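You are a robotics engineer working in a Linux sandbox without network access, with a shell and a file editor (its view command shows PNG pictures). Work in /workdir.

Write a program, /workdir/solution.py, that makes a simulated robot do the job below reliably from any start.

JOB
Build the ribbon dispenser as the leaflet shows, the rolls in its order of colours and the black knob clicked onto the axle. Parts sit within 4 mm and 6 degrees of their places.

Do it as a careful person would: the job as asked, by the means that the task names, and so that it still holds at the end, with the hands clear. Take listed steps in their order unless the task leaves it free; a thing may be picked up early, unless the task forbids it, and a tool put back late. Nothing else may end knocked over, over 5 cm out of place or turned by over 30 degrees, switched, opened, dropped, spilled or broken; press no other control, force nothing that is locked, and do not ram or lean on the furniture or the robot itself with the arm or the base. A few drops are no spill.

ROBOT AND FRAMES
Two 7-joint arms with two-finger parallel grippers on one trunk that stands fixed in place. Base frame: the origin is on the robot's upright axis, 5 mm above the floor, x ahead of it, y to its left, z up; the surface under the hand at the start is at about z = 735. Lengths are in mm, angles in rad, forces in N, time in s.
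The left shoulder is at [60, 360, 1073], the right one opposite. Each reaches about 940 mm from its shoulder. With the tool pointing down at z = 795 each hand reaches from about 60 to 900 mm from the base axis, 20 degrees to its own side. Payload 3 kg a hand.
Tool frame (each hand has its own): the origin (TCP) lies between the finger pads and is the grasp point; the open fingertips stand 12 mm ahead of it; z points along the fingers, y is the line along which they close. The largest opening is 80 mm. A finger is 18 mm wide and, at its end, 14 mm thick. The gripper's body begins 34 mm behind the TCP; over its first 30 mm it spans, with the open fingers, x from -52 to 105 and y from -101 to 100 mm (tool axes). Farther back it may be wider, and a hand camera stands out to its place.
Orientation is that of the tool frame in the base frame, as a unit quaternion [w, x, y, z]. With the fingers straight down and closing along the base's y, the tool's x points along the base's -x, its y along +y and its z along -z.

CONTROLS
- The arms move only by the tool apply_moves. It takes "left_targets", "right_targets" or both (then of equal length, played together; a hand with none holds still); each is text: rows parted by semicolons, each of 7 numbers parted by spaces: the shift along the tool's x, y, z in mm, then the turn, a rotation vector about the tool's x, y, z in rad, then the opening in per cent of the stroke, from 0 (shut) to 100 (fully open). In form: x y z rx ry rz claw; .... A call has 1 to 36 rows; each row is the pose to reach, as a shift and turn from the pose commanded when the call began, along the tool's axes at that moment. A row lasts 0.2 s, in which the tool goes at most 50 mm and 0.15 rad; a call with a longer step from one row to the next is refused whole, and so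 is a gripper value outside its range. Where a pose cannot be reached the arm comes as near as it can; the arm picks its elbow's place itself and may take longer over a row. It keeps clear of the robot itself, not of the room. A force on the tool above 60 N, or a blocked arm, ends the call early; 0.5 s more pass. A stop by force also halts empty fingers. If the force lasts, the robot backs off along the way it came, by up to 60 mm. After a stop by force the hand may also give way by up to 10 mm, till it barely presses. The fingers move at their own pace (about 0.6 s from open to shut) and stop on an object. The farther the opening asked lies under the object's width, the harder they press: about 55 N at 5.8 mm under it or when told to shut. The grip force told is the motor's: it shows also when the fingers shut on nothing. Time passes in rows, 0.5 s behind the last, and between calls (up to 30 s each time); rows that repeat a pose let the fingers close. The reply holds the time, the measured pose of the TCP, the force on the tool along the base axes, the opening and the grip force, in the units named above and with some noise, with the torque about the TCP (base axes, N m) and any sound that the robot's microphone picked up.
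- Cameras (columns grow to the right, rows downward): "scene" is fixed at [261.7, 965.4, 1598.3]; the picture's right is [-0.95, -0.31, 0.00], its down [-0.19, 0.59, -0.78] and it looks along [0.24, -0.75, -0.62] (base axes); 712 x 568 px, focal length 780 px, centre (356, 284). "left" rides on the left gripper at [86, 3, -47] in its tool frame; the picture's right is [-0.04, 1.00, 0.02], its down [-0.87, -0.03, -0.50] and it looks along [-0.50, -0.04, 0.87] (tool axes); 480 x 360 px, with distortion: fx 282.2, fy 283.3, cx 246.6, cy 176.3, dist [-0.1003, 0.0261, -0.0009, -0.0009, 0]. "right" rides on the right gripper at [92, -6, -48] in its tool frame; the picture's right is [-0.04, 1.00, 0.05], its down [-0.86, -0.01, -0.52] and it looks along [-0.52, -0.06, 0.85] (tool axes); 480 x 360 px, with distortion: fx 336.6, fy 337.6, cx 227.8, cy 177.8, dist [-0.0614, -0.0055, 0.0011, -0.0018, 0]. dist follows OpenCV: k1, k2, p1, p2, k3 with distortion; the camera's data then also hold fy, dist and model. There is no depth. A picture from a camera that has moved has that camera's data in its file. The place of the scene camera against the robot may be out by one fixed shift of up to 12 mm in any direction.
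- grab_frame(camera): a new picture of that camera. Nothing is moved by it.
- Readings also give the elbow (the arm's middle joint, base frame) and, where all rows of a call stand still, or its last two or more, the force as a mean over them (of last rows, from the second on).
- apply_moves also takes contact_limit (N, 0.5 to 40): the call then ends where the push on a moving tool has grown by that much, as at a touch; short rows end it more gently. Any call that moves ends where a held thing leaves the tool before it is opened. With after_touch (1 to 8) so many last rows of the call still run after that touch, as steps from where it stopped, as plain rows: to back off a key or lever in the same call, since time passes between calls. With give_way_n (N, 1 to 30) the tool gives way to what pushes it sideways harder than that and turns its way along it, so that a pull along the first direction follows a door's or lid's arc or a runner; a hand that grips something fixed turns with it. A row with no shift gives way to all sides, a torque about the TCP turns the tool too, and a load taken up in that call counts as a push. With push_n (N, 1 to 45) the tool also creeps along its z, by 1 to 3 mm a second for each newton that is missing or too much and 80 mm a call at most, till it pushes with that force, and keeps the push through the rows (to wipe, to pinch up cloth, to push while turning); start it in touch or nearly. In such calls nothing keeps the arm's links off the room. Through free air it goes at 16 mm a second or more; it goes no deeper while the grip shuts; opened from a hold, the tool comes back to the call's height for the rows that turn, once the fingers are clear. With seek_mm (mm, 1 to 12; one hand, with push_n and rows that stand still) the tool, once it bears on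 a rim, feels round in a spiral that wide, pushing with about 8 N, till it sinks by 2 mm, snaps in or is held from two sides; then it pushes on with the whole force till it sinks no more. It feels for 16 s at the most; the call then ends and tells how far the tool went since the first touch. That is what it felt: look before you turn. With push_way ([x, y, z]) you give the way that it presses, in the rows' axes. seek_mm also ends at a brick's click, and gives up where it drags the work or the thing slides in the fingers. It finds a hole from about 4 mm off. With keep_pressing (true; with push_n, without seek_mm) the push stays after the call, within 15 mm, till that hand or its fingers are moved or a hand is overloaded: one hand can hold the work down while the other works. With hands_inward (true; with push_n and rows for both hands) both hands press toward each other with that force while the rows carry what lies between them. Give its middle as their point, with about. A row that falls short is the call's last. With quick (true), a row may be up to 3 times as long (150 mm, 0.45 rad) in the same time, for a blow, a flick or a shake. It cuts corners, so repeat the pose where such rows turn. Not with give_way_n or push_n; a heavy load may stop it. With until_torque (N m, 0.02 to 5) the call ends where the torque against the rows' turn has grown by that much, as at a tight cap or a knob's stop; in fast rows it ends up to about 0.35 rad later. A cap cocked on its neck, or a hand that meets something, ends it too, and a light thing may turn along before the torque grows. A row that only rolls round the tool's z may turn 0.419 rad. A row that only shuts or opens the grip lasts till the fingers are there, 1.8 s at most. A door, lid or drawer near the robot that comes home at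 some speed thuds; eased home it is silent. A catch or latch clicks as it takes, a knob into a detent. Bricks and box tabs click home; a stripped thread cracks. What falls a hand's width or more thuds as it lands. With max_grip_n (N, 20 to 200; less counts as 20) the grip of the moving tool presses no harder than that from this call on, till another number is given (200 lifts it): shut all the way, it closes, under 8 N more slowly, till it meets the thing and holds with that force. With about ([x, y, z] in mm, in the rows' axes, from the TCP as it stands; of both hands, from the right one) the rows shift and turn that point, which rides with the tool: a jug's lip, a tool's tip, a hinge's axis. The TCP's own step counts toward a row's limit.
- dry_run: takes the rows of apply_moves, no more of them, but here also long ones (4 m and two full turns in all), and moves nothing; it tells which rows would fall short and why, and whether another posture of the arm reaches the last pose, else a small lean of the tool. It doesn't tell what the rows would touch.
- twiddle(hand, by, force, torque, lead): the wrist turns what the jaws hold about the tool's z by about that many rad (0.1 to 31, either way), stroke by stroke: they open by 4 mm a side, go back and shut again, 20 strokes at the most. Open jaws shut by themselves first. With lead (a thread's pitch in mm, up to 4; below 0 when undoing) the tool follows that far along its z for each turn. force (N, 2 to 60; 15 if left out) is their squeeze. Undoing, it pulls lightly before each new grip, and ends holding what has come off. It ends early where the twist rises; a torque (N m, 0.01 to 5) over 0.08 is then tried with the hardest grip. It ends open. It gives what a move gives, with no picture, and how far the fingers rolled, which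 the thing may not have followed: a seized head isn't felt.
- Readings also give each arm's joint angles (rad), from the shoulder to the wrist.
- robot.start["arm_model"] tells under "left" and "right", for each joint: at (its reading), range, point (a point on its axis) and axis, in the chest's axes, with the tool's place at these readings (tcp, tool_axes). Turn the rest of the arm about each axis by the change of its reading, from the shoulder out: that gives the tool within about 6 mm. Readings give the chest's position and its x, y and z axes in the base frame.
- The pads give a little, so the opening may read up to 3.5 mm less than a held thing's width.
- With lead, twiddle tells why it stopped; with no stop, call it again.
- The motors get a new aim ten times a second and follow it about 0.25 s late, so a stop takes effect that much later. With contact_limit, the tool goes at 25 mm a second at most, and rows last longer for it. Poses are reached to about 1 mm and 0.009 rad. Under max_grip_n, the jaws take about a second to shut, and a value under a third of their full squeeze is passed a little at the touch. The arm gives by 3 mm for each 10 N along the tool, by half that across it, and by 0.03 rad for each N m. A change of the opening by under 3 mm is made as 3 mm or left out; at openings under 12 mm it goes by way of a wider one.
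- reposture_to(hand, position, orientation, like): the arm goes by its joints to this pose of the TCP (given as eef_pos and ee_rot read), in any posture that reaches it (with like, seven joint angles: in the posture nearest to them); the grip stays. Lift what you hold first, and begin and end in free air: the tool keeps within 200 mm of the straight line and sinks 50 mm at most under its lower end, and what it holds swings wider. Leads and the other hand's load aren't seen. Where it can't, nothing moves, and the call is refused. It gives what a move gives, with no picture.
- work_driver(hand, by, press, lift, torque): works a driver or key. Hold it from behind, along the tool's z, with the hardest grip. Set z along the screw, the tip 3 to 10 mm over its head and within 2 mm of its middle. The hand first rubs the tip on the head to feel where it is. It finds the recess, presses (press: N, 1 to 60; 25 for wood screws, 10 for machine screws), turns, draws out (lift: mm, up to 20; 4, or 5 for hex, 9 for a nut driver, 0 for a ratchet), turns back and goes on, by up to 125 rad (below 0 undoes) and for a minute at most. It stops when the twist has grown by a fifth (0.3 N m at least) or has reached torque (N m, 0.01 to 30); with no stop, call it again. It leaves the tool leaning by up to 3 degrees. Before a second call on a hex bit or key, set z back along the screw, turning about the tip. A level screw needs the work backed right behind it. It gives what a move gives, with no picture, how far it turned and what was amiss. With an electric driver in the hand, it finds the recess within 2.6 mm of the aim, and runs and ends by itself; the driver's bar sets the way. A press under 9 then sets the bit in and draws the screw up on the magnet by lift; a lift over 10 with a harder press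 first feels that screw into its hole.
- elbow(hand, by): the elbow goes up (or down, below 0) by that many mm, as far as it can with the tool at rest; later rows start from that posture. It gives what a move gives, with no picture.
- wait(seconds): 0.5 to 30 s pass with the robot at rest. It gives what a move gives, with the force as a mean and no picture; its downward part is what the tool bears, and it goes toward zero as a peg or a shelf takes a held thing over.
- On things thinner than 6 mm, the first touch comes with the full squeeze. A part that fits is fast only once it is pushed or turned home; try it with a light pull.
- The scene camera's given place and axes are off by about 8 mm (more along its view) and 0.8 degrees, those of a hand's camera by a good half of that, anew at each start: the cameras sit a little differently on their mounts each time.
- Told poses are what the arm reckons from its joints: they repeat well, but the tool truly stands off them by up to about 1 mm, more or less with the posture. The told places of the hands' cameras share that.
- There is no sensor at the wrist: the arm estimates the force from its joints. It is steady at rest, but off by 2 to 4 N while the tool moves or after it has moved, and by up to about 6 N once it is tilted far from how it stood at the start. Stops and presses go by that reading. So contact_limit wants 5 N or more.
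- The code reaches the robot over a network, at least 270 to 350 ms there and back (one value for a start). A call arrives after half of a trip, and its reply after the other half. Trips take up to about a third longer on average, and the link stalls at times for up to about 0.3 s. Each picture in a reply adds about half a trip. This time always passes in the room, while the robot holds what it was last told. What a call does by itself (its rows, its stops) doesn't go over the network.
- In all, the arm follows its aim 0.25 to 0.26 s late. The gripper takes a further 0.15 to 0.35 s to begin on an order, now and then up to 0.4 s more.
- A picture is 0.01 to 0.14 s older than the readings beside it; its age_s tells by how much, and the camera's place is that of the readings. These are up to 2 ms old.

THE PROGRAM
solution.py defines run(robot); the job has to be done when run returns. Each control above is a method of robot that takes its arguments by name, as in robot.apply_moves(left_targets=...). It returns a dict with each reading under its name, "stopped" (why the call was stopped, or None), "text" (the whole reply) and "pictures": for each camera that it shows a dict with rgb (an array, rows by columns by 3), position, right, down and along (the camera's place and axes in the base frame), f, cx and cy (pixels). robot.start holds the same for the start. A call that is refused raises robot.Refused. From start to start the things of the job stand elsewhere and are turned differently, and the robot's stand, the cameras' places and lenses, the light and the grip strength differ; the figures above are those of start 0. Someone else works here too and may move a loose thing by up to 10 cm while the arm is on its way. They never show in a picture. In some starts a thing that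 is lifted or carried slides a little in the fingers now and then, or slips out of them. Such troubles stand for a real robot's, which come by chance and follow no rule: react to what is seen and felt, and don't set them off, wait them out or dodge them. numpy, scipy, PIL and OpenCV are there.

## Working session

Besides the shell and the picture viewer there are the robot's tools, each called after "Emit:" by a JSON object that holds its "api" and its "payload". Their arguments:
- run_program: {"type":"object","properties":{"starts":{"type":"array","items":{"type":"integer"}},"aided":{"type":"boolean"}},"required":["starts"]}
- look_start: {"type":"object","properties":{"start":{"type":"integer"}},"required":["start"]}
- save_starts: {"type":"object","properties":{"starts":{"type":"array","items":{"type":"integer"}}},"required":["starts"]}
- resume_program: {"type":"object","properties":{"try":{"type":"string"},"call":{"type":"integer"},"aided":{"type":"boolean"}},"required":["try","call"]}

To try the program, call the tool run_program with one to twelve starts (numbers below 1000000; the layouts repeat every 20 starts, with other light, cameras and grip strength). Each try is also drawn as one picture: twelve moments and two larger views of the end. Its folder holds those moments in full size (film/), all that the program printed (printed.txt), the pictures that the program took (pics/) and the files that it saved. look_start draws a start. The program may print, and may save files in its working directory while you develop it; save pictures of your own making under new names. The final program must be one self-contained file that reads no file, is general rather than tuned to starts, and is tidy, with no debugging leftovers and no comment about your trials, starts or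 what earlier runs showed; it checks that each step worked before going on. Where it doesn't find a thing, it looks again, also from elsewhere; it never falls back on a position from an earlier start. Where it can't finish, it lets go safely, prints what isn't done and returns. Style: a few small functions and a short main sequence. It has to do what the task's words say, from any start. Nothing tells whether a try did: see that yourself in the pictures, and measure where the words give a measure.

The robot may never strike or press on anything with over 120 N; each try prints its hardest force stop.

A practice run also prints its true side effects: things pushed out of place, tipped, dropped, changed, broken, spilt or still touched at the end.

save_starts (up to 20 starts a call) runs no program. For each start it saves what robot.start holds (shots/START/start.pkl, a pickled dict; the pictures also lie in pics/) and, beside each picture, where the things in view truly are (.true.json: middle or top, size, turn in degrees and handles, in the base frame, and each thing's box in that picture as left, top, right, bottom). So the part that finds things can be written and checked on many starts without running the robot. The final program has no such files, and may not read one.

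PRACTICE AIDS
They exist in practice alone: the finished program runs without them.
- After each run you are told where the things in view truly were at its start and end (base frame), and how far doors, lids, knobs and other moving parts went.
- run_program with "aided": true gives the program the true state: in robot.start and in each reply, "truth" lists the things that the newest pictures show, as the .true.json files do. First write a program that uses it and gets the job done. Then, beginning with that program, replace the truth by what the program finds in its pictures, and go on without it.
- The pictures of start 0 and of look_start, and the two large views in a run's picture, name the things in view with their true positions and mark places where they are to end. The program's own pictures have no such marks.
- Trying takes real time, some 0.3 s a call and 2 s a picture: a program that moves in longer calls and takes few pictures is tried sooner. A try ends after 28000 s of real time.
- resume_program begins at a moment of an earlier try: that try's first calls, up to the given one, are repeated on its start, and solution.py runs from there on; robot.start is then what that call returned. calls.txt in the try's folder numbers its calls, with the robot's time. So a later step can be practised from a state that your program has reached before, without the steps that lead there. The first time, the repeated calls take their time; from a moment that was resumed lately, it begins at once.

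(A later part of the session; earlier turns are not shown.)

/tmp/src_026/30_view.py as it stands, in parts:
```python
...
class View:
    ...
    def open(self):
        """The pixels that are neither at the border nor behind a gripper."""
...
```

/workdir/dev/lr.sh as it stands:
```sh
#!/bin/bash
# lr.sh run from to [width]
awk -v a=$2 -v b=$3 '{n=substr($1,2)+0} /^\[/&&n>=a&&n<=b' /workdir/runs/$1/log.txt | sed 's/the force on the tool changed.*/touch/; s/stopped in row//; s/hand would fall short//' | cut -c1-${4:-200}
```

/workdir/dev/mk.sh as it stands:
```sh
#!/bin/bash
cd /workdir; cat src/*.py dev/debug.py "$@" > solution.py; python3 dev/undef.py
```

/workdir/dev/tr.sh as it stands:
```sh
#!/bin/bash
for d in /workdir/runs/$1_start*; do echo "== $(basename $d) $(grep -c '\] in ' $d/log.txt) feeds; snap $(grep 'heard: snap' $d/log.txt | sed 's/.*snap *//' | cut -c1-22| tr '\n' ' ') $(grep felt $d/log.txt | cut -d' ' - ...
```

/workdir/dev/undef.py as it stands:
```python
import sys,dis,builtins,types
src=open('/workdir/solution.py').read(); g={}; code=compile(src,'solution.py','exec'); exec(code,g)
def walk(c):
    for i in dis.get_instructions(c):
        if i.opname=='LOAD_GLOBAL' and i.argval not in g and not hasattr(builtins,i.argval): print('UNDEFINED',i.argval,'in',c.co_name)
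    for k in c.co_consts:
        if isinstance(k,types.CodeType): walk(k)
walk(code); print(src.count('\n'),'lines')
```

View /tmp/s1.png

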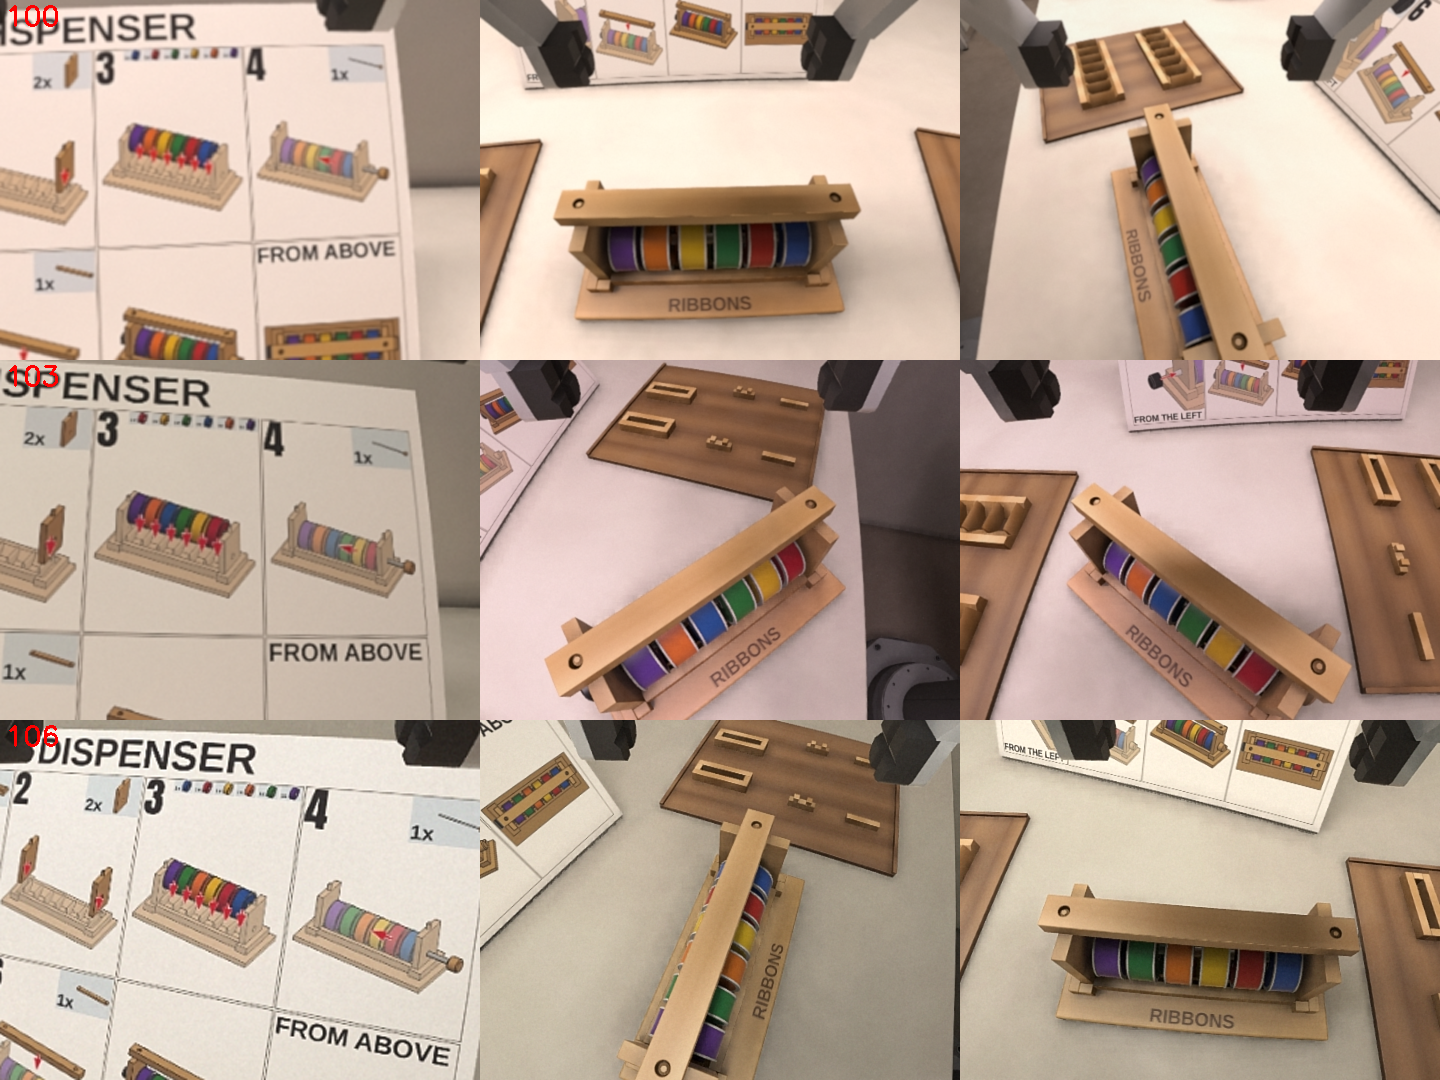

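View /tmp/s2.png

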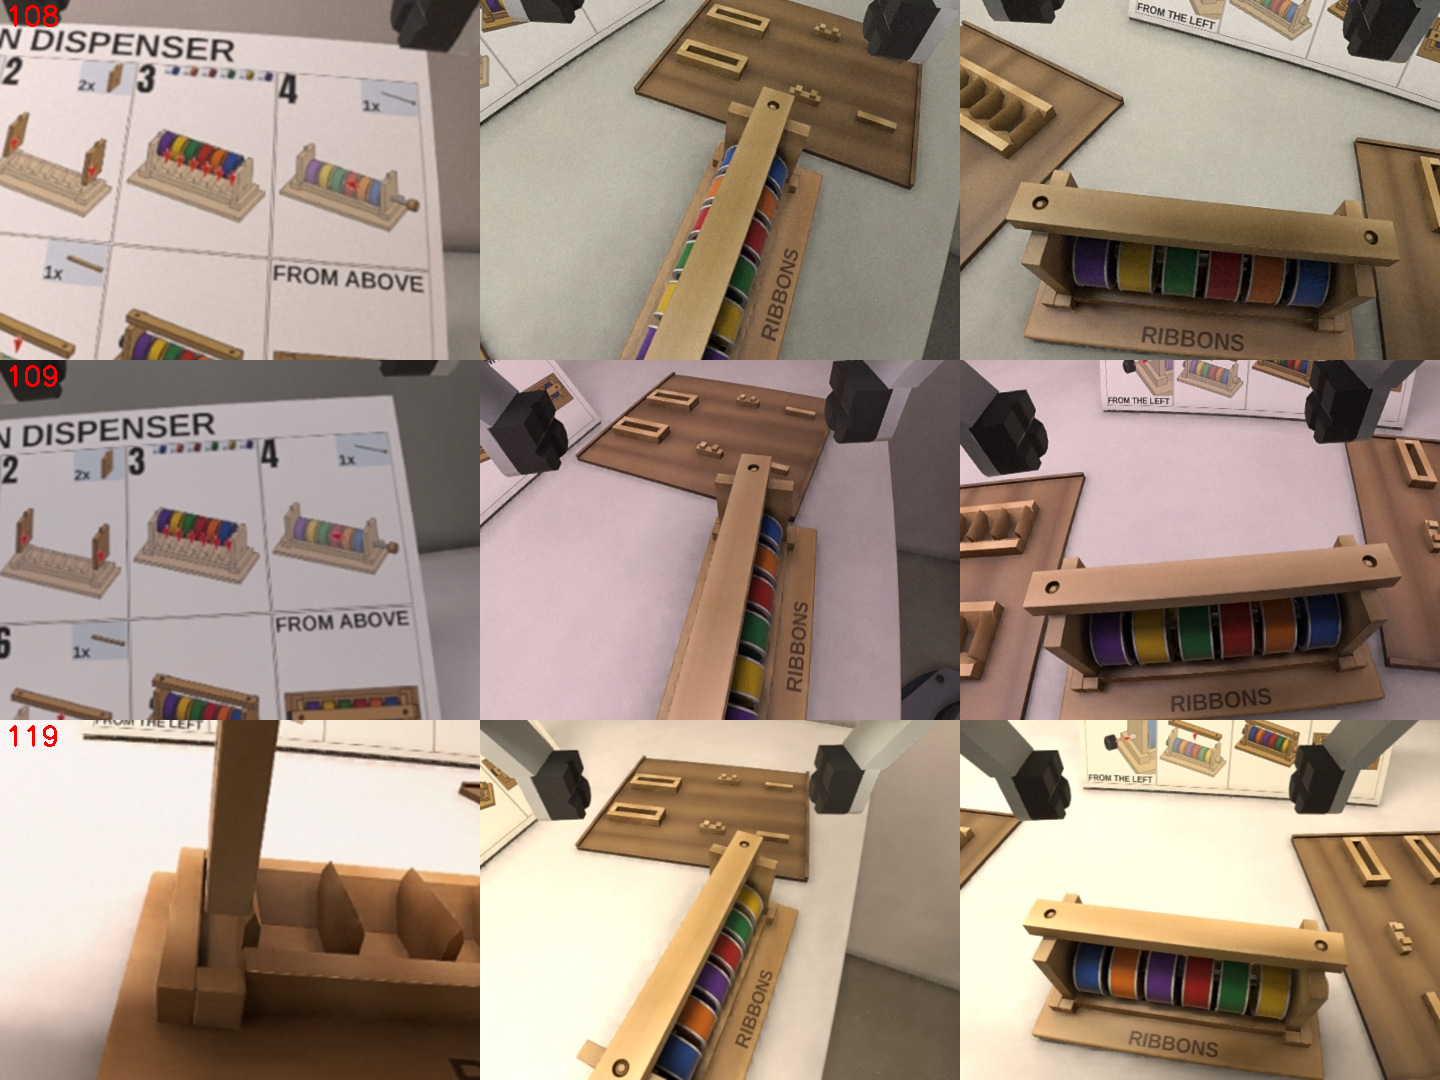

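```bash
cd /workdir; for s in 100 103 108 109 119; do echo "== $s"; awk 'NF>4' runs/027_start$s/calls.txt | cut -c1-110 | head -30; done; python3 - <<'EOF'
import glob,cv2,numpy as np
fs=sorted(f for f in glob.glob('/workdir/runs/027_start103/pics/*.png') if 'scene' not in f)[-24:-8]
ims=[]
for f in fs:
    im=cv2.resize(cv2.imread(f)[::-1,::-1],(360,270)); cv2.putText(im,f.split('/')[-1][:-4],(5,20),0,.6,(0,0,255),2); ims.append(im)
cv2.imwrite('/tmp/s3.png',np.vstack([np.hstack(ims[i:i+4]) for i in range(0,16,4)]))
EOF
```

```text
== 100
== 103
== 108
== 109
== 119
```

View /tmp/s3.png

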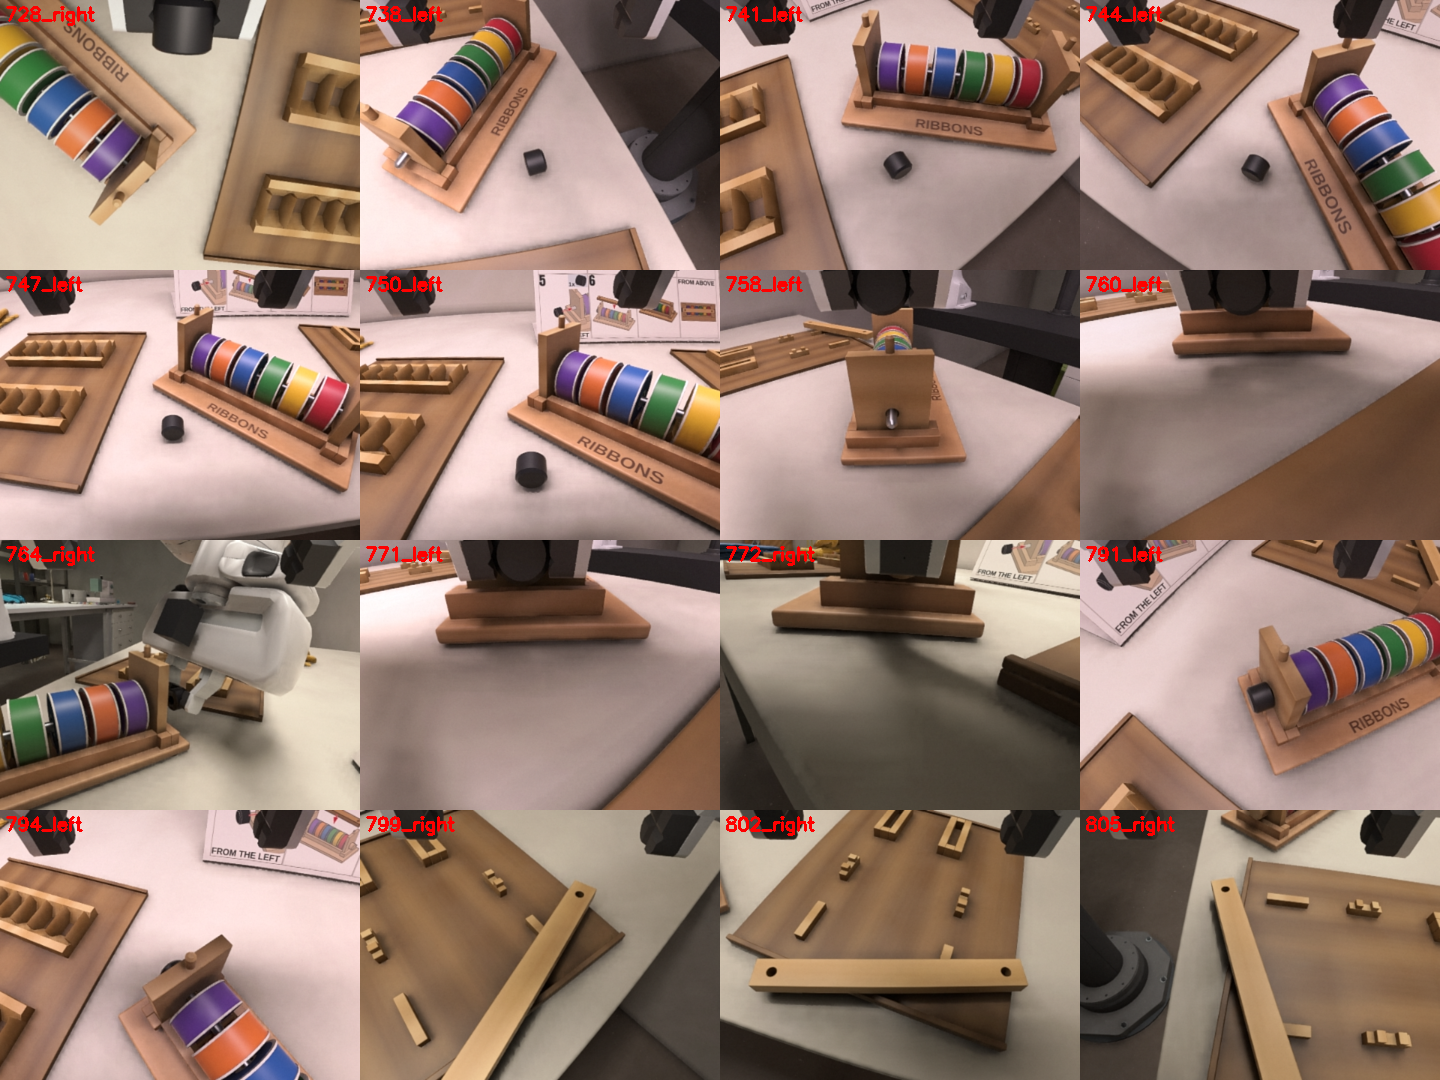

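```bash
cd /workdir; dev/mk.sh
```

```text
2030 lines
```

Emit:
{"api": "run_program", "payload": {"starts": [100,103,108,109,119], "aided": true}}

```text
start 100: the program ran to its end; ended at 1474 s after 741 calls; force stops 0; side effects: none; picture: runs/028_start100/film.png
truly, at the start (base frame, mm): ribbon dispenser base middle [602.0, 1.0, 749.0], turned -5.0 degrees; ribbon roll middle [639.0, 200.0, 763.0], turned 11.0 degrees; ribbon roll middle [540.0, 291.0, 765.0], turned -144.0 degrees; ribbon roll middle [537.0, 340.0, 765.0], turned -148.0 degrees; ribbon roll middle [543.0, 243.0, 765.0], turned -144.0 degrees; ribbon roll middle [645.0, 322.0, 765.0], turned -144.0 degrees; ribbon roll middle [648.0, 274.0, 765.0], turned -148.0 degrees; wooden cheek middle [665.0, -319.0, 779.0], turned 74.0 degrees; wooden cheek middle [645.0, -390.0, 779.0], turned 74.0 degrees; steel axle middle [557.0, -339.0, 752.0], turned 164.0 degrees; wooden rail middle [445.0, -380.0, 749.0], turned -106.0 degrees; black end knob middle [584.0, -369.0, 748.0], turned -49.0 degrees; parts board middle [592.0, 283.0, 747.0], turned -86.0 degrees; parts board middle [576.0, -342.0, 744.0], turned -106.0 degrees; leaflet middle [935.0, 36.0, 867.0], turned -90.0 degrees
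truly, at the end (base frame, mm): ribbon dispenser base middle [586.0, -4.0, 749.0], turned -90.0 degrees; ribbon roll middle [593.0, 57.0, 768.0], turned 0.0 degrees; ribbon roll middle [593.0, 32.0, 769.0], turned 0.0 degrees; ribbon roll middle [593.0, 9.0, 769.0], turned 0.0 degrees; ribbon roll middle [593.0, -15.0, 769.0], turned 0.0 degrees; ribbon roll middle [593.0, -40.0, 769.0], turned 0.0 degrees; ribbon roll middle [593.0, -65.0, 769.0], turned 0.0 degrees; wooden cheek middle [594.0, 76.0, 782.0], turned 90.0 degrees; wooden cheek middle [593.0, -83.0, 782.0], turned 90.0 degrees; steel axle middle [594.0, -5.0, 768.0], turned 180.0 degrees; wooden rail middle [593.0, -3.0, 816.0], turned -90.0 degrees; black end knob middle [594.0, 90.0, 768.0], turned 180.0 degrees; parts board middle [576.0, -341.0, 744.0], turned -106.0 degrees; parts board middle [594.0, 283.0, 747.0], turned -86.0 degrees
Trying again, as the right arm did not get to its aim.
The ribbon dispenser is built.

start 103: the program ran to its end; ended at 1510 s after 704 calls; force stops 0; side effects: none; picture: runs/028_start103/film.png
truly, at the start (base frame, mm): ribbon dispenser base middle [608.0, 47.0, 746.0], turned -18.0 degrees; ribbon roll middle [714.0, 210.0, 764.0], turned 168.0 degrees; ribbon roll middle [605.0, 301.0, 765.0], turned 131.0 degrees; ribbon roll middle [611.0, 355.0, 764.0], turned 174.0 degrees; ribbon roll middle [725.0, 316.0, 764.0], turned 174.0 degrees; ribbon roll middle [720.0, 263.0, 764.0], turned 174.0 degrees; ribbon roll middle [599.0, 249.0, 764.0], turned 174.0 degrees; wooden cheek middle [765.0, -224.0, 779.0], turned 86.0 degrees; wooden cheek middle [758.0, -306.0, 779.0], turned 86.0 degrees; steel axle middle [655.0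, -283.0, 745.0], turned 9.0 degrees; wooden rail middle [547.0, -284.0, 750.0], turned 107.0 degrees; black end knob middle [767.0, -377.0, 745.0], turned 12.0 degrees; parts board middle [674.0, -268.0, 741.0], turned -94.0 degrees; parts board middle [660.0, 283.0, 744.0], turned -96.0 degrees; leaflet middle [980.0, -113.0, 863.0], turned -86.0 degrees
truly, at the end (base frame, mm): ribbon dispenser base middle [610.0, 8.0, 746.0], turned -129.0 degrees; ribbon roll middle [657.0, 54.0, 768.0], turned -39.0 degrees; ribbon roll middle [642.0, 34.0, 768.0], turned 141.0 degrees; ribbon roll middle [624.0, 12.0, 768.0], turned 141.0 degrees; ribbon roll middle [608.0, -8.0, 768.0], turned -39.0 degrees; ribbon roll middle [592.0, -28.0, 768.0], turned 141.0 degrees; ribbon roll middle [575.0, -49.0, 768.0], turned -39.0 degrees; wooden cheek middle [671.0, 71.0, 783.0], turned 51.0 degrees; wooden cheek middle [562.0, -66.0, 783.0], turned 51.0 degrees; steel axle middle [616.0, 1.0, 767.0], turned 141.0 degrees; wooden rail middle [617.0, 4.0, 821.0], turned 51.0 degrees; parts board middle [662.0, 283.0, 744.0], turned -96.0 degrees
The ribbon dispenser is built.

start 108: the program ran to its end; ended at 1475 s after 711 calls; force stops 0; side effects: none; picture: runs/028_start108/film.png
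truly, at the start (base frame, mm): ribbon dispenser base middle [658.0, 66.0, 762.0], turned -150.0 degrees; ribbon roll middle [694.0, 290.0, 779.0], turned -35.0 degrees; ribbon roll middle [600.0, 385.0, 779.0], turned -16.0 degrees; ribbon roll middle [684.0, 241.0, 779.0], turned 109.0 degrees; ribbon roll middle [590.0, 336.0, 779.0], turned -16.0 degrees; ribbon roll middle [581.0, 287.0, 779.0], turned -18.0 degrees; ribbon roll middle [704.0, 339.0, 779.0], turned 171.0 degrees; wooden cheek middle [750.0, -119.0, 793.0], turned 103.0 degrees; wooden cheek middle [775.0, -170.0, 793.0], turned 106.0 degrees; steel axle middle [681.0, -188.0, 760.0], turned 39.0 degrees; wooden rail middle [547.0, -265.0, 760.0], turned 90.0 degrees; black end knob middle [625.0, -223.0, 761.0], turned 167.0 degrees; parts board middle [640.0, 314.0, 760.0], turned -101.0 degrees; parts board middle [681.0, -184.0, 757.0], turned -77.0 degrees
truly, at the end (base frame, mm): ribbon dispenser base middle [613.0, 53.0, 762.0], turned -75.0 degrees; ribbon roll middle [605.0, 115.0, 783.0], turned 15.0 degrees; ribbon roll middle [611.0, 91.0, 783.0], turned 15.0 degrees; ribbon roll middle [618.0, 67.0, 783.0], turned 15.0 degrees; ribbon roll middle [624.0, 43.0, 783.0], turned 15.0 degrees; ribbon roll middle [630.0, 19.0, 783.0], turned 15.0 degrees; ribbon roll middle [637.0, -6.0, 783.0], turned 15.0 degrees; wooden cheek middle [641.0, -24.0, 797.0], turned 105.0 degrees; wooden cheek middle [600.0, 135.0, 797.0], turned 105.0 degrees; steel axle middle [620.0, 54.0, 782.0], turned -165.0 degrees; wooden rail middle [621.0, 55.0, 832.0], turned 105.0 degrees; black end knob middle [595.0, 149.0, 782.0], turned -165.0 degrees; parts board middle [640.0, 314.0, 760.0], turned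 -101.0 degrees
The ribbon dispenser is built.

start 109: the program ran to its end; ended at 1674 s after 814 calls; force stops 0; side effects: none; picture: runs/028_start109/film.png
truly, at the start (base frame, mm): ribbon dispenser base middle [727.0, -8.0, 746.0], turned 129.0 degrees; ribbon roll middle [626.0, 275.0, 764.0], turned -1.0 degrees; ribbon roll middle [627.0, 327.0, 764.0], turned -1.0 degrees; ribbon roll middle [624.0, 223.0, 764.0], turned -1.0 degrees; ribbon roll middle [742.0, 298.0, 764.0], turned -1.0 degrees; ribbon roll middle [740.0, 246.0, 764.0], turned -1.0 degrees; ribbon roll middle [739.0, 194.0, 764.0], turned -1.0 degrees; wooden cheek middle [784.0, -239.0, 779.0], turned 77.0 degrees; wooden cheek middle [765.0, -317.0, 779.0], turned 77.0 degrees; steel axle middle [667.0, -246.0, 750.0], turned -23.0 degrees; wooden rail middle [542.0, -284.0, 747.0], turned -73.0 degrees; black end knob middle [701.0, -374.0, 746.0], turned -96.0 degrees; parts board middle [689.0, -268.0, 741.0], turned -103.0 degrees; parts board middle [681.0, 260.0, 744.0], turned -91.0 degrees; folded blue t-shirt middle [714.0, 679.0, 762.0], turned -94.0 degrees
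truly, at the end (base frame, mm): ribbon dispenser base middle [606.0, 43.0, 746.0], turned -89.0 degrees; ribbon roll middle [613.0, 109.0, 768.0], turned 1.0 degrees; ribbon roll middle [613.0, 83.0, 768.0], turned -179.0 degrees; ribbon roll middle [614.0, 55.0, 768.0], turned 1.0 degrees; ribbon roll middle [614.0, 30.0, 768.0], turned 1.0 degrees; ribbon roll middle [614.0, 5.0, 768.0], turned -179.0 degrees; ribbon roll middle [615.0, -22.0, 768.0], turned 1.0 degrees; wooden cheek middle [615.0, -42.0, 783.0], turned 91.0 degrees; wooden cheek middle [612.0, 129.0, 783.0], turned 91.0 degrees; steel axle middle [615.0, 42.0, 767.0], turned 1.0 degrees; wooden rail middle [614.0, 43.0, 820.0], turned -89.0 degrees; black end knob middle [613.0, 144.0, 767.0], turned -179.0 degrees
Trying again, as the right arm did not get to its aim.
Trying again, as the right cheek did not go in.
The ribbon dispenser is built.

start 119: the program ran to its end; ended at 1601 s after 805 calls; force stops 0; side effects: none; picture: runs/028_start119/film.png
truly, at the start (base frame, mm): ribbon dispenser base middle [756.0, 185.0, 760.0], turned -131.0 degrees; ribbon roll middle [796.0, 427.0, 777.0], turned -18.0 degrees; ribbon roll middle [686.0, 498.0, 777.0], turned -5.0 degrees; ribbon roll middle [798.0, 378.0, 777.0], turned -83.0 degrees; ribbon roll middle [687.0, 449.0, 777.0], turned 75.0 degrees; ribbon roll middle [795.0, 476.0, 777.0], turned 67.0 degrees; ribbon roll middle [688.0, 400.0, 777.0], turned 1.0 degrees; wooden cheek middle [892.0, -114.0, 791.0], turned 100.0 degrees; wooden cheek middle [899.0, -166.0, 791.0], turned 106.0 degrees; steel axle middle [789.0, -155.0, 762.0], turned -21.0 degrees; wooden rail middle [712.0, -177.0,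 763.0], turned -113.0 degrees; black end knob middle [934.0, -210.0, 759.0], turned 44.0 degrees; parts board middle [814.0, -161.0, 755.0], turned -74.0 degrees; parts board middle [739.0, 438.0, 758.0], turned -89.0 degrees; leaflet middle [1080.0, 87.0, 878.0], turned -83.0 degrees
truly, at the end (base frame, mm): ribbon dispenser base middle [686.0, 63.0, 760.0], turned -85.0 degrees; ribbon roll middle [688.0, 126.0, 781.0], turned 6.0 degrees; ribbon roll middle [690.0, 100.0, 781.0], turned -175.0 degrees; ribbon roll middle [693.0, 76.0, 781.0], turned 6.0 degrees; ribbon roll middle [695.0, 51.0, 781.0], turned 5.0 degrees; ribbon roll middle [697.0, 27.0, 781.0], turned 6.0 degrees; ribbon roll middle [700.0, 2.0, 781.0], turned 6.0 degrees; wooden cheek middle [702.0, -16.0, 794.0], turned 95.0 degrees; wooden cheek middle [686.0, 145.0, 794.0], turned 96.0 degrees; steel axle middle [695.0, 63.0, 780.0], turned -175.0 degrees; wooden rail middle [695.0, 64.0, 829.0], turned 96.0 degrees; black end knob middle [686.0, 159.0, 780.0], turned -175.0 degrees
The ribbon dispenser is built.
```

```bash
cd /workdir; dev/tr.sh 028 160; for s in 100 109; do grep -B7 TROUBLE runs/028_start$s/log.txt | cut -c1-200; done; grep -E "squeeze|snap" runs/028_start108/log.txt | cut -c1-170; for s in 100 103 106 108 109 119; do python3 - <<EOF
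L=[l.split() for l in open('/workdir/runs/027_start$s/calls.txt')]
runs=[];n=0
for i,l in enumerate(L):
    if l[3]=='apply_moves': n+=1
    else:
        if n>=12: runs.append((i-n,n,[round(float(L[k][1])-float(L[k-1][1]),1) for k in range(i-n,i)]))
        n=0
print($s,runs[-1:])
EOF
done
```

```text
== 028_start100 12 feeds; snap l[ 0.4  22.    1.9   0  felt -1.12
[586 1176s]    move: {} heard: thud | stopped in row 5 (right hand): the held thing left the tool; =measured r[ 0.3  -1.5  -1.5   0.04 -0.17  0.14][ 547. -264. 
[586 1176s] TROUBLE the right arm did not get to its aim
== 028_start103 14 feeds; snap l[19.4  25.2   0.2  -0  felt 1.02
== 028_start108 12 feeds; snap l[-12.6   43.     2.2   felt 0.84
== 028_start109 20 feeds; snap l[-3.2  11.9  -1.3  -0  felt 3.55
felt 3.55
felt 3.75
[132 309s]    move: {} heard: thud | stopped in row 5 (right hand): the held thing left the tool; =measured r[ 0.2   0.7   0.9   0.01  0.09 -0.05][717. -12. 889
[132 309s] TROUBLE the right arm did not get to its aim
[282 609s] TROUBLE the right cheek did not go in
== 028_start119 13 feeds; snap l[-0.4  14.1   1.9  -0  felt -0.08
[571 1144s]    follow board s0.97 0.87 [ 0.1 -0.4 -0.  -0.  -0.  -0.1]
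[571 1144s] find knob s0.94 e[-0.  -0.5  1.1] True 25 0.54 [ 584.  -368.5  749.1] [ 0.02 -0.01 -1.  ]
[575 1154s]    hole -1.00 -1.00 0.99
[575 1154s] plan knob w20 r(580,-370,756 y27 l-25 d396 r-1)>r(465,3,754 y-210 l48 d463 r28) via
[579 1163s]    follow knob s0.90 e[ 0.1 -0.3  1.3] 0.80 [-0.   0.1  0.2  1.4  0.   0. ]
[579 1163s] pick knob s0.90 e[ 0.1 -0.3  1.3] (0.23 0.00)
[586 1176s]    move: {} heard: thud | stopped in row 5 (right hand): the held thing left the tool; =measured r[ 0.3  -1.5  -1.5   0.04 -0.17  0.14][ 547. -264.  895.]
[586 1176s] TROUBLE the right arm did not get to its aim
[119 267s] find left cheek s0.88 e[ 1.1  0.5 -3.6] True 230 0.49 [ 766.2 -316.5  769.9] [-0.22 -0.97 -0.  ]
[119 267s] find right cheek s0.86 e[ 0.6  0.9 -3.6] True 230 0.49 [ 784.7 -238.1  769.9] [0.22 0.97 0.  ]
[122 291s] checkpoint
[122 291s] plan base w60 r(722,-13,753 y-51 l-0 d669 r-123)>r(610,10,753 y-270 l-0 d586 r11)
[126 297s]    follow base s0.94 e[-0.2  1.  -2.4] 0.84 [-0.8 -0.8 -0.  -0.   0.  -0. ]
[126 297s] pick base s0.94 e[-0.2  1.  -2.4] (1.07 0.04)
[132 309s]    move: {} heard: thud | stopped in row 5 (right hand): the held thing left the tool; =measured r[ 0.2   0.7   0.9   0.01  0.09 -0.05][717. -12. 889.]
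[132 309s] TROUBLE the right arm did not get to its aim
--
[274 597s]    move: {'contact_limit': 11} stopped in row 5 (right hand): touch;  r[-0.7   0.1   1.1   0.08 -0.04 -0.05][615. -79. 821.]
[276 597s]    follow base s0.92 e[ 0.3 -0.1 -2.4] 0.82 [-0.2 -0.1 -0.   0.  -0.   0. ]
[276 597s] in [ 1.1  2.1 25.6 -5.5  0.2 -1.6] base s0.92 e[ 0.3 -0.1 -2.4]
[278 603s]    at [ 0.9  2.3 25.7 -5.8 -0.1  0.1]
[279 605s]    move: {'contact_limit': 11} stopped in row 5 (right hand): touch;  r[-0.4   1.   -0.1  -0.11 -0.1  -0.01][614. -78. 821.]
[281 605s]    follow base s0.91 e[ 0.3 -0.2 -2.4] 0.81 [0.1 0.  0.  0.  0.  0. ]
[281 605s] in [-0.1  1.6 25.6 -5.5 -0.2  0.1] base s0.91 e[ 0.3 -0.2 -2.4]
[282 609s] TROUBLE the right cheek did not go in
[634 1335s]    squeeze 1.50 [-2.7, 9.9, 0.0] [-0.1, -8.9, -1.3] [-1.1  0.7 -0.1 -0.2  0.3  0.5] 0
[635 1337s]    squeeze 3.00 [-2.9, 12.4, -0.7] [0.6, -10.8, -1.6] [-0.8  0.7  0.1 -0.1  0.4  0.5] 0
[636 1338s]    squeeze 4.50 [-4.3, 15.7, 0.9] [1.8, -13.9, -1.8] [-0.5  1.1 -0.4 -0.2  0.4  0.4] 0
[637 1339s]    squeeze 6.00 [-5.1, 18.0, 0.3] [3.0, -15.5, -0.8] [-0.5  1.2 -0.4 -0.2  0.5  0.4] 0
[638 1341s]    squeeze 7.50 [-5.7, 22.0, 0.8] [3.9, -18.2, -0.3] [-0.1  1.3 -0.2 -0.1  0.6  0.5] 0
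[639 1342s]    squeeze 9.00 [-6.1, 24.5, 1.0] [4.9, -21.6, -0.9] [ 0.6  1.3  0.1 -0.2  0.7  0.6] 0
[640 1343s]    squeeze 10.50 [-7.4, 26.9, 1.3] [6.0, -23.4, -1.1] [ 0.9  1.8  0.  -0.2  0.7  0.6] 0
[641 1344s]    squeeze 12.00 [-7.2, 29.7, 1.0] [6.4, -26.3, -1.3] [ 1.2  2.1 -0.1 -0.3  0.8  0.7] 0
[642 1346s]    squeeze 13.50 [-10.1, 32.4, 1.6] [7.1, -28.6, -1.3] [ 1.4  2.4 -0.2 -0.4  0.9  0.6] 0
[643 1347s]    squeeze 15.00 [-10.4, 35.2, 1.7] [7.0, -30.8, -1.8] [ 2.   2.7 -0.5 -0.4  1.   0.8] 0
[644 1348s]    squeeze 16.50 [-10.9, 38.3, 1.9] [7.2, -34.0, -1.7] [ 2.2  3.  -0.6 -0.4  1.   0.8] 0
[645 1350s]    squeeze 18.00 [-11.2, 40.0, 1.1] [7.9, -36.3, -1.7] [ 2.7  3.3 -0.3 -0.3  1.1  0.8] 0
[646 1351s]    move: {} heard: snap l[-12.6   43.     2.2    0.31   0.22  -0.12][598. 149. 788.] r[  9.3  -39.1   -2.1   -0.41  -0.14  -0.17][653. -60. 788.]
[646 1351s]    squeeze 19.50 [-12.6, 43.0, 2.2] [9.3, -39.1, -2.1] [ 3.2  3.3 -0.6 -0.4  1.2  0.7] 1
[647 1352s]    squeeze 0 [0.5, 4.2, -1.0] [0.3, -5.9, -1.3] [ 0.7  0.2  0.5 -0.   0.5  0.4] 1
100 []
103 [(714, 14, [2.7, 1.3, 1.4, 1.2, 1.3, 1.2, 1.3, 1.3, 1.3, 1.3, 1.7, 1.7, 2.1, 3.7])]
106 []
108 [(630, 18, [2.7, 1.3, 1.3, 1.3, 1.3, 1.2, 1.4, 1.3, 1.4, 1.3, 1.3, 1.3, 1.3, 1.3, 1.6, 1.8, 2.1, 5.0])]
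109 [(688, 13, [2.7, 1.2, 1.4, 1.3, 1.2, 1.5, 1.6, 2.1, 1.5, 1.7, 1.6, 1.6, 5.2])]
119 []
```

```bash
cd /workdir; grep -B4 -A2 -E "passed its|above 60|60 N" runs/018_start6/log.txt | cut -c1-260; python3 - <<'EOF'
for r in ('027','028'):
    L=[l.split() for l in open(f'/workdir/runs/{r}_start108/calls.txt')]
    s=''.join({'apply_moves':'m','grab_frame':'G','reposture_to':'R','wait':'','dry_run':'d'}.get(l[3],'?') for l in L)
    print(r,len(s)); print(s)
EOF
dev/lr.sh 028_start108 615 660 200 | grep -v squeeze
```

```text
[106 246s] checkpoint
[106 246s] plan base w56 l(536,-6,759 y9 l-0 d524 r92)>l(600,0,759 y-90 l-0 d571 r-11)
[109 251s]    follow base s0.93 e[-0.1 -0.5  0. ] 0.83 [-0.1  0.3 -0.   0.   0.  -0. ]
[109 251s] pick base s0.93 e[-0.1 -0.5  0. ] (0.25 0.02)
[112 258s]    move: {} stops so far: 1, the hardest at 60 N | stopped in row 1 (left hand): the force on the tool passed its limit at 60 N (the readings are from after the stop); =measured l[-1.5   0.    1.6  -0.05 -0.04  0.06][537.  -5. 758.]
[112 258s] TROUBLE the fingers did not close on the base
[124 278s] find base s0.95 e[-0.1 -0.6  0.1] True 25 0.68 [535.8  -6.1 737.1] [0.99 0.15 0.  ]
--
[130 293s]    follow base s0.94 e[-0.2 -0.3  0.1] 0.83 [-0.   0.3 -0.   0.   0.  -0. ]
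[130 293s] pick base s0.94 e[-0.2 -0.3  0.1] (0.27 0.05)
[137 308s]    follow base s0.86 e[-0.5  0.4  1.1] 0.76 [ 0.   0.6 -1.4  0.6  0.1  0. ]
[137 308s] grip base s0.86 e[-0.5  0.4  1.1] [ 0.   0.2 -0.2  0.3 -0.   0. ] 1 56.60
[138 315s]    move: {'contact_limit': 11} stops so far: 1, the hardest at 60 N | stopped in row 3 (left hand): touch;  l[-0.7  -0.4  -0.1   0.13  0.07  0.19][599.  -0. 759.]
[148 334s] find base s0.93 e[ 0.4 -0.2  0.2] True 25 0.64 [599.9  -1.2 737.2] [ 0. -1.  0.]
[151 343s] checkpoint
--
[484 1055s]    follow base s0.78 e[ 0.4 -1.8  0.1] 0 [-117.7  -52.3   -0.     0.     0.     2.9]
[484 1055s] in [-1.9  0.7 -0.3  0.1  0.   0.4] base s0.78 e[ 0.4 -1.8  0.1] [-1.1  0.3  0.   0.   0.  -0.1]
[485 1059s]    squeeze 1.50 [-1.3, 9.0, 0.5] [0.2, -7.7, -0.1] [-1.6  1.3  0.   0.1  0.   0.4] 0
[486 1060s]    squeeze 3.00 [-2.2, 11.5, 1.2] [0.1, -10.7, -0.1] [-1.3  1.6  0.  -0.   0.1  0.5] 0
[487 1062s]    move: {} heard: snap | stops so far: 1, the hardest at 60 N l[-2.2  14.2   1.3   0.05  0.17  0.12][603. 102. 776.] r[  0.   -12.8    0.3   -0.2   -0.16  -0.09][ 603. -112.  776.]
[487 1062s]    squeeze 4.50 [-2.2, 14.2, 1.3] [0.0, -12.8, 0.3] [-0.7  1.6  0.  -0.   0.1  0.5] 1
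[488 1063s]    squeeze 0 [-0.5, 6.7, -0.1] [0.3, -5.5, 0.6] [-0.7  0.9 -0.1  0.1  0.1  0.3] 1
027 712
mRmRmGmGmGmGmGmRmGmGmGmGmGmRdmGdmGdmGdmGdmGdmGdmGmRdmmGdmGdmGdmGdmGdmmGdmGmRdmmmmdmGmRdmmGmRdmGdmGdmGmRdmmGdmGdmGmmRdmmGmmmmdmGmmmmRdmGdmGdmGmRdmmGdmGdmGdmGmmmmdmmGmGdmGmmmGGmmmRdmGdmGmRdmmGdmGdmGdmGmmmmdmGmGdmGmmmGGmmmRdmmGdmGmRdmGdmGdmGdmmGmmmmdmGmGmmGmmmRdmmGdmGmRdmGdmGdmGdmmGmmmmdmmGmGmmGmmdmmGdmGmRdmGdmGdmGdmmGmmmmdmGmGmmGmmdmGdmGmRdmGdmGdmGdmmGmmmmdmGmGmmGmmdmGdmGmRdmGdmGdmGdmmGmmmmdmGmGmmGmmdmGdmGmRdmGdmGdmGdmmGmmmmdmGmGmmGmmdmGdmGmRdmmGdmGdmGdmmGmmmmdmGdmGdmGmRmmmdmmGdmmGdmmGdmmGmmmmdmmmGdmGdmGmRmGdmGdmmGdmGmmGGmmmmGGmmdmmmGGmmRdmmmGdmGmRdmmGdmGdmmGdmmGdmmmmmGmmmmdmmmGmmmdmGdmGdmmGdmmGmmmmRdmGmmmmdmGmGdmmmGdmmmmmGGmmmmmmmmmmmmmmmmmmRdmGdmGmRdmmGdmGdmGmmRdmGmmmmdmGdmmGmRmGdmmGmmGGmmmRdmGdmGmmmRmm
028 699
mRmRmGmGmGmGmGmRmGmGmGmGmGmRdmGdmGdmGdmGdmGdmGdmGmRdmmGdmGdmGdmGdmGdmmGdmGmRdmmmmdmGmRdmmGmRdmGdmGdmGmRdmmGdmGdmGmmRdmmGmmmmdmGmmmmRdmGdmGdmGmRdmmGdmGdmGdmGmmmmdmmGmGdmGmmmGGmmmRdmGdmGmRdmmGdmGdmGdmGmmmmdmGmGdmGmmmGGmmmRdmmGdmGmRdmGdmGdmGdmmGmmmmdmGmGmmGmmmRdmmGdmGmRdmGdmGdmGdmmGmmmmdmmGmGmmGmmdmmGdmGmRdmGdmGdmGdmmGmmmmdmGmGmmGmmdmGdmGmRdmGdmGdmGdmmGmmmmdmGmGmmGmmdmGdmGmRdmGdmGdmGdmmGmmmmdmGmGmmGmmdmGdmGmRdmGdmGdmGdmmGmmmmdmGmGmmGmmdmGdmGmRdmmGdmGdmGdmmGmmmmdmGmmmdmmGdmmGdmmGdmmGmmmmdmmmGdmGdmGmRmGdmGdmmGdmGmmGGmmmmGGmmdmmmGGmmRdmmmGdmGmRdmmGdmGdmmGdmmGdmmmmmGmmmmdmmmGmmmdmGdmGdmmGdmmGmmmmRdmGmmmmdmGmGdmmmGdmmmmmGGmmmmmmmmmmmmmmmmmmRdmGdmGmRdmmGdmGdmmGmmRdmGmmmmdmGmGdmmGmmGGmmmRdmGdmGmmmRmm
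[618 1301s] grip knob s0.89 e[ 0.3  0.9 -0.5] 20.00
[625 1314s]    follow base s0.92 e[ 0.2 -0.5  0.5] 0.81 [-0.9 -0.1 -0.  -0.   0.   0. ]
[625 1314s] sight base s0.92 e[ 0.2 -0.5  0.5] [-0.8 -0.1  0.   0.  -0.   0. ]
[625 1314s] grip knob s0.89 e[-0.2  0.7 -0.6] 20.00
[629 1327s] backed [0.74 0.51 0.33]
[630 1328s]    at [-21.    0.1  -0.7   0.    0.1  -0. ]
[633 1331s]    follow base s0.78 e[ 1.2 -1.7  0.5] 0 [-52.    0.3  -0.   -0.   -0.   -0.6]
[633 1331s] in [-1.5  0.6  0.1 -0.1  0.2  0.3] base s0.78 e[ 1.2 -1.7  0.5]
[646 1351s]    move: {} heard: snap l[-12.6   43.     2.2    0.31   0.22  -0.12][598. 149. 788.] r[  9.3  -39.1   -2.1   -0.41  -0.14  -0.17][653. -60. 788.]
[658 1373s]    follow base s0.91 e[0.5 0.3 0.5] 0.81 [ 0.3  1.3 -0.   0.   0.  -0.1]
[658 1373s] check knob s0.31 e[ 1.  -0.4  0.6] 0.91 [-0.6 -0.5 -0.3 -0.  -0.  -0. ] [0.87, 0.76, 0.75, 0.41, 0.31, 0.23]
```

```bash
cd /workdir; python3 - <<'EOF'
import difflib
D={}
for r in ('027','028'):
    L=[l.split() for l in open(f'/workdir/runs/{r}_start108/calls.txt')]
    t=[0]+[float(l[1]) for l in L]
    D[r]=[(int(l[0]),{'apply_moves':'m','grab_frame':'G','reposture_to':'R','dry_run':'d'}[l[3]],round(t[i+1]-t[i],1)) for i,l in enumerate(L) if l[3]!='wait']
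a,b=D['027'],D['028']; sa,sb=(''.join(x[1] for x in q) for q in (a,b))
for i,j,n in difflib.SequenceMatcher(None,sa,sb,autojunk=False).get_matching_blocks():
    for k in range(n):
        x,y=a[i+k],b[j+k]
        if x[1] in 'mR' and sa[i+k-1]!='G' and abs(x[2]-y[2])>0.45: print(x,y,sa[i+k-6:i+k]+'['+x[1]+']'+sa[i+k+1:i+k+6])
import re
for m in re.finditer('Gmmmmd',sa): print(a[m.start()][0],[x[2] for x in a[m.start()+1:m.start()+5]],end='; ')
EOF
```

```text
(129, 'm', 1.8) (130, 'm', 2.3) mmdmGm[m]mmRdm
(145, 'm', 3.1) (147, 'm', 2.3) dmGmRd[m]mGdmG
(146, 'm', 2.8) (148, 'm', 2.3) mGmRdm[m]GdmGd
(210, 'm', 4.6) (213, 'm', 5.3) dmGmGd[m]GmmmG
(393, 'm', 3.4) (401, 'm', 4.2) Gmmmmd[m]GmGmm
(474, 'm', 5.6) (476, 'm', 6.6) GdmGmR[m]mmdmm
(555, 'm', 2.2) (558, 'm', 1.6) mGmRdm[m]GdmGd
(562, 'm', 1.8) (565, 'm', 1.1) GdmGdm[m]GdmmG
(620, 'm', 2.8) (623, 'm', 2.3) mGmGdm[m]mGdmm
(624, 'm', 5.0) (627, 'm', 4.1) dmmmGd[m]mmmmG
(659, 'm', 3.0) (663, 'm', 2.3) dmGmRd[m]mGdmG
(663, 'm', 3.8) (667, 'm', 3.2) RdmmGd[m]GdmGm
(687, 'm', 3.0) (686, 'm', 3.8) dmmGmR[m]GdmmG
(700, 'R', 1.9) (699, 'R', 2.6) mGGmmm[R]dmGdm
(711, 'm', 1.3) (710, 'm', 2.1) mGmmmR[m]m
120 [2.7, 2.9, 2.1, 1.9]; 156 [2.4, 2.9, 2.1, 1.9]; 199 [2.5, 3.0, 2.3, 1.9]; 242 [2.5, 2.9, 2.4, 1.9]; 280 [2.4, 2.9, 2.2, 1.9]; 317 [2.7, 3.0, 2.2, 1.9]; 352 [2.7, 3.0, 2.3, 1.9]; 387 [2.7, 2.9, 2.2, 1.9]; 422 [2.2, 2.9, 2.2, 1.9]; 458 [2.7, 2.9, 1.7, 1.8]; 492 [2.8, 2.9, 1.5, 1.9]; 574 [2.6, 2.9, 1.7, 1.9]; 608 [2.6, 2.9, 1.5, 1.8]; 673 [2.7, 2.9, 1.7, 1.9]; 
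```

```bash
cd /workdir; cat > solution.py <<'EOF'
def run(robot):
    print([l for l in robot.start["text"].split("\n") if "stop" in l or "heard" in l or "force" in l])
    print([l for l in robot.wait(seconds=0.5)["text"].split("\n") if "stop" in l])
EOF
```

```text
(no output)
```

Emit:
{"api": "resume_program", "payload": {"try": "027_start108", "call": 628}}

```text
start 108: the program ran to its end; ended at 1313 s after 1 calls; force stops 1, the hardest at 60 N; side effects: ribbon axle is still touched; ribbon knob is still touched; picture: runs/029_start108/film.png
truly, at the start (base frame, mm): ribbon dispenser base middle [658.0, 66.0, 762.0], turned -150.0 degrees; ribbon roll middle [694.0, 290.0, 779.0], turned -35.0 degrees; ribbon roll middle [600.0, 385.0, 779.0], turned -16.0 degrees; ribbon roll middle [684.0, 241.0, 779.0], turned 109.0 degrees; ribbon roll middle [590.0, 336.0, 779.0], turned -16.0 degrees; ribbon roll middle [581.0, 287.0, 779.0], turned -18.0 degrees; ribbon roll middle [704.0, 339.0, 779.0], turned 171.0 degrees; wooden cheek middle [750.0, -119.0, 793.0], turned 103.0 degrees; wooden cheek middle [775.0, -170.0, 793.0], turned 106.0 degrees; steel axle middle [681.0, -188.0, 760.0], turned 39.0 degrees; wooden rail middle [547.0, -265.0, 760.0], turned 90.0 degrees; black end knob middle [625.0, -223.0, 761.0], turned 167.0 degrees; parts board middle [640.0, 314.0, 760.0], turned -101.0 degrees; parts board middle [681.0, -184.0, 757.0], turned -77.0 degrees
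truly, at the end (base frame, mm): ribbon dispenser base middle [612.0, 52.0, 762.0], turned -75.0 degrees; ribbon roll middle [604.0, 114.0, 783.0], turned -166.0 degrees; ribbon roll middle [610.0, 90.0, 783.0], turned -165.0 degrees; ribbon roll middle [617.0, 65.0, 783.0], turned -165.0 degrees; ribbon roll middle [623.0, 41.0, 783.0], turned 15.0 degrees; ribbon roll middle [629.0, 18.0, 783.0], turned -165.0 degrees; ribbon roll middle [636.0, -7.0, 783.0], turned -165.0 degrees; wooden cheek middle [640.0, -25.0, 797.0], turned 105.0 degrees; wooden cheek middle [598.0, 133.0, 797.0], turned 105.0 degrees; steel axle middle [621.0, 50.0, 782.0], turned -165.0 degrees; wooden rail middle [547.0, -265.0, 760.0], turned 90.0 degrees; black end knob middle [596.0, 146.0, 782.0], turned -166.0 degrees; parts board middle [682.0, -184.0, 757.0], turned -77.0 degrees; parts board middle [639.0, 314.0, 760.0], turned -101.0 degrees; leaflet middle [967.0, 22.0, 880.0], turned -90.0 degrees
['left_wrist_force: [-1.5, 8.8, 2.6]', 'left_gripper_force: 53.7', 'right_wrist_force: [1.4, -7.9, -0.7]', 'right_gripper_force: 41.6', 'stops so far: 1, the hardest at 60 N']
['stops so far: 1, the hardest at 60 N']
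```

Emit:
{"api": "resume_program", "payload": {"try": "027_start108", "call": 123}}

```text
start 108: the program ran to its end; ended at 278 s after 1 calls; force stops 0; side effects: ribbon base is still touched; picture: runs/030_start108/film.png
truly, at the start (base frame, mm): ribbon dispenser base middle [658.0, 66.0, 762.0], turned -150.0 degrees; ribbon roll middle [694.0, 290.0, 779.0], turned -35.0 degrees; ribbon roll middle [600.0, 385.0, 779.0], turned -16.0 degrees; ribbon roll middle [684.0, 241.0, 779.0], turned 109.0 degrees; ribbon roll middle [590.0, 336.0, 779.0], turned -16.0 degrees; ribbon roll middle [581.0, 287.0, 779.0], turned -18.0 degrees; ribbon roll middle [704.0, 339.0, 779.0], turned 171.0 degrees; wooden cheek middle [750.0, -119.0, 793.0], turned 103.0 degrees; wooden cheek middle [775.0, -170.0, 793.0], turned 106.0 degrees; steel axle middle [681.0, -188.0, 760.0], turned 39.0 degrees; wooden rail middle [547.0, -265.0, 760.0], turned 90.0 degrees; black end knob middle [625.0, -223.0, 761.0], turned 167.0 degrees; parts board middle [640.0, 314.0, 760.0], turned -101.0 degrees; parts board middle [681.0, -184.0, 757.0], turned -77.0 degrees
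truly, at the end (base frame, mm): ribbon dispenser base middle [658.0, 66.0, 762.0], turned -150.0 degrees; ribbon roll middle [694.0, 290.0, 779.0], turned -35.0 degrees; ribbon roll middle [600.0, 385.0, 779.0], turned -16.0 degrees; ribbon roll middle [684.0, 241.0, 779.0], turned 109.0 degrees; ribbon roll middle [590.0, 336.0, 779.0], turned -16.0 degrees; ribbon roll middle [581.0, 287.0, 779.0], turned -18.0 degrees; ribbon roll middle [704.0, 339.0, 779.0], turned 171.0 degrees; wooden cheek middle [750.0, -119.0, 793.0], turned 103.0 degrees; wooden cheek middle [775.0, -170.0, 793.0], turned 106.0 degrees; steel axle middle [681.0, -188.0, 760.0], turned 39.0 degrees; black end knob middle [625.0, -223.0, 761.0], turned 167.0 degrees; parts board middle [681.0, -184.0, 757.0], turned -77.0 degrees; parts board middle [640.0, 314.0, 760.0], turned -101.0 degrees; leaflet middle [967.0, 22.0, 880.0], turned -90.0 degrees
['left_wrist_force: [0.4, -2.3, 3.1]', 'left_mean force: [0.43, -2.31, 3.07]', 'left_gripper_force: 0.1', 'right_wrist_force: [-0.1, -0.9, 0.2]', 'right_mean force: [-0.67, -0.99, 0.63]', 'right_gripper_force: 54.1']
[]
```

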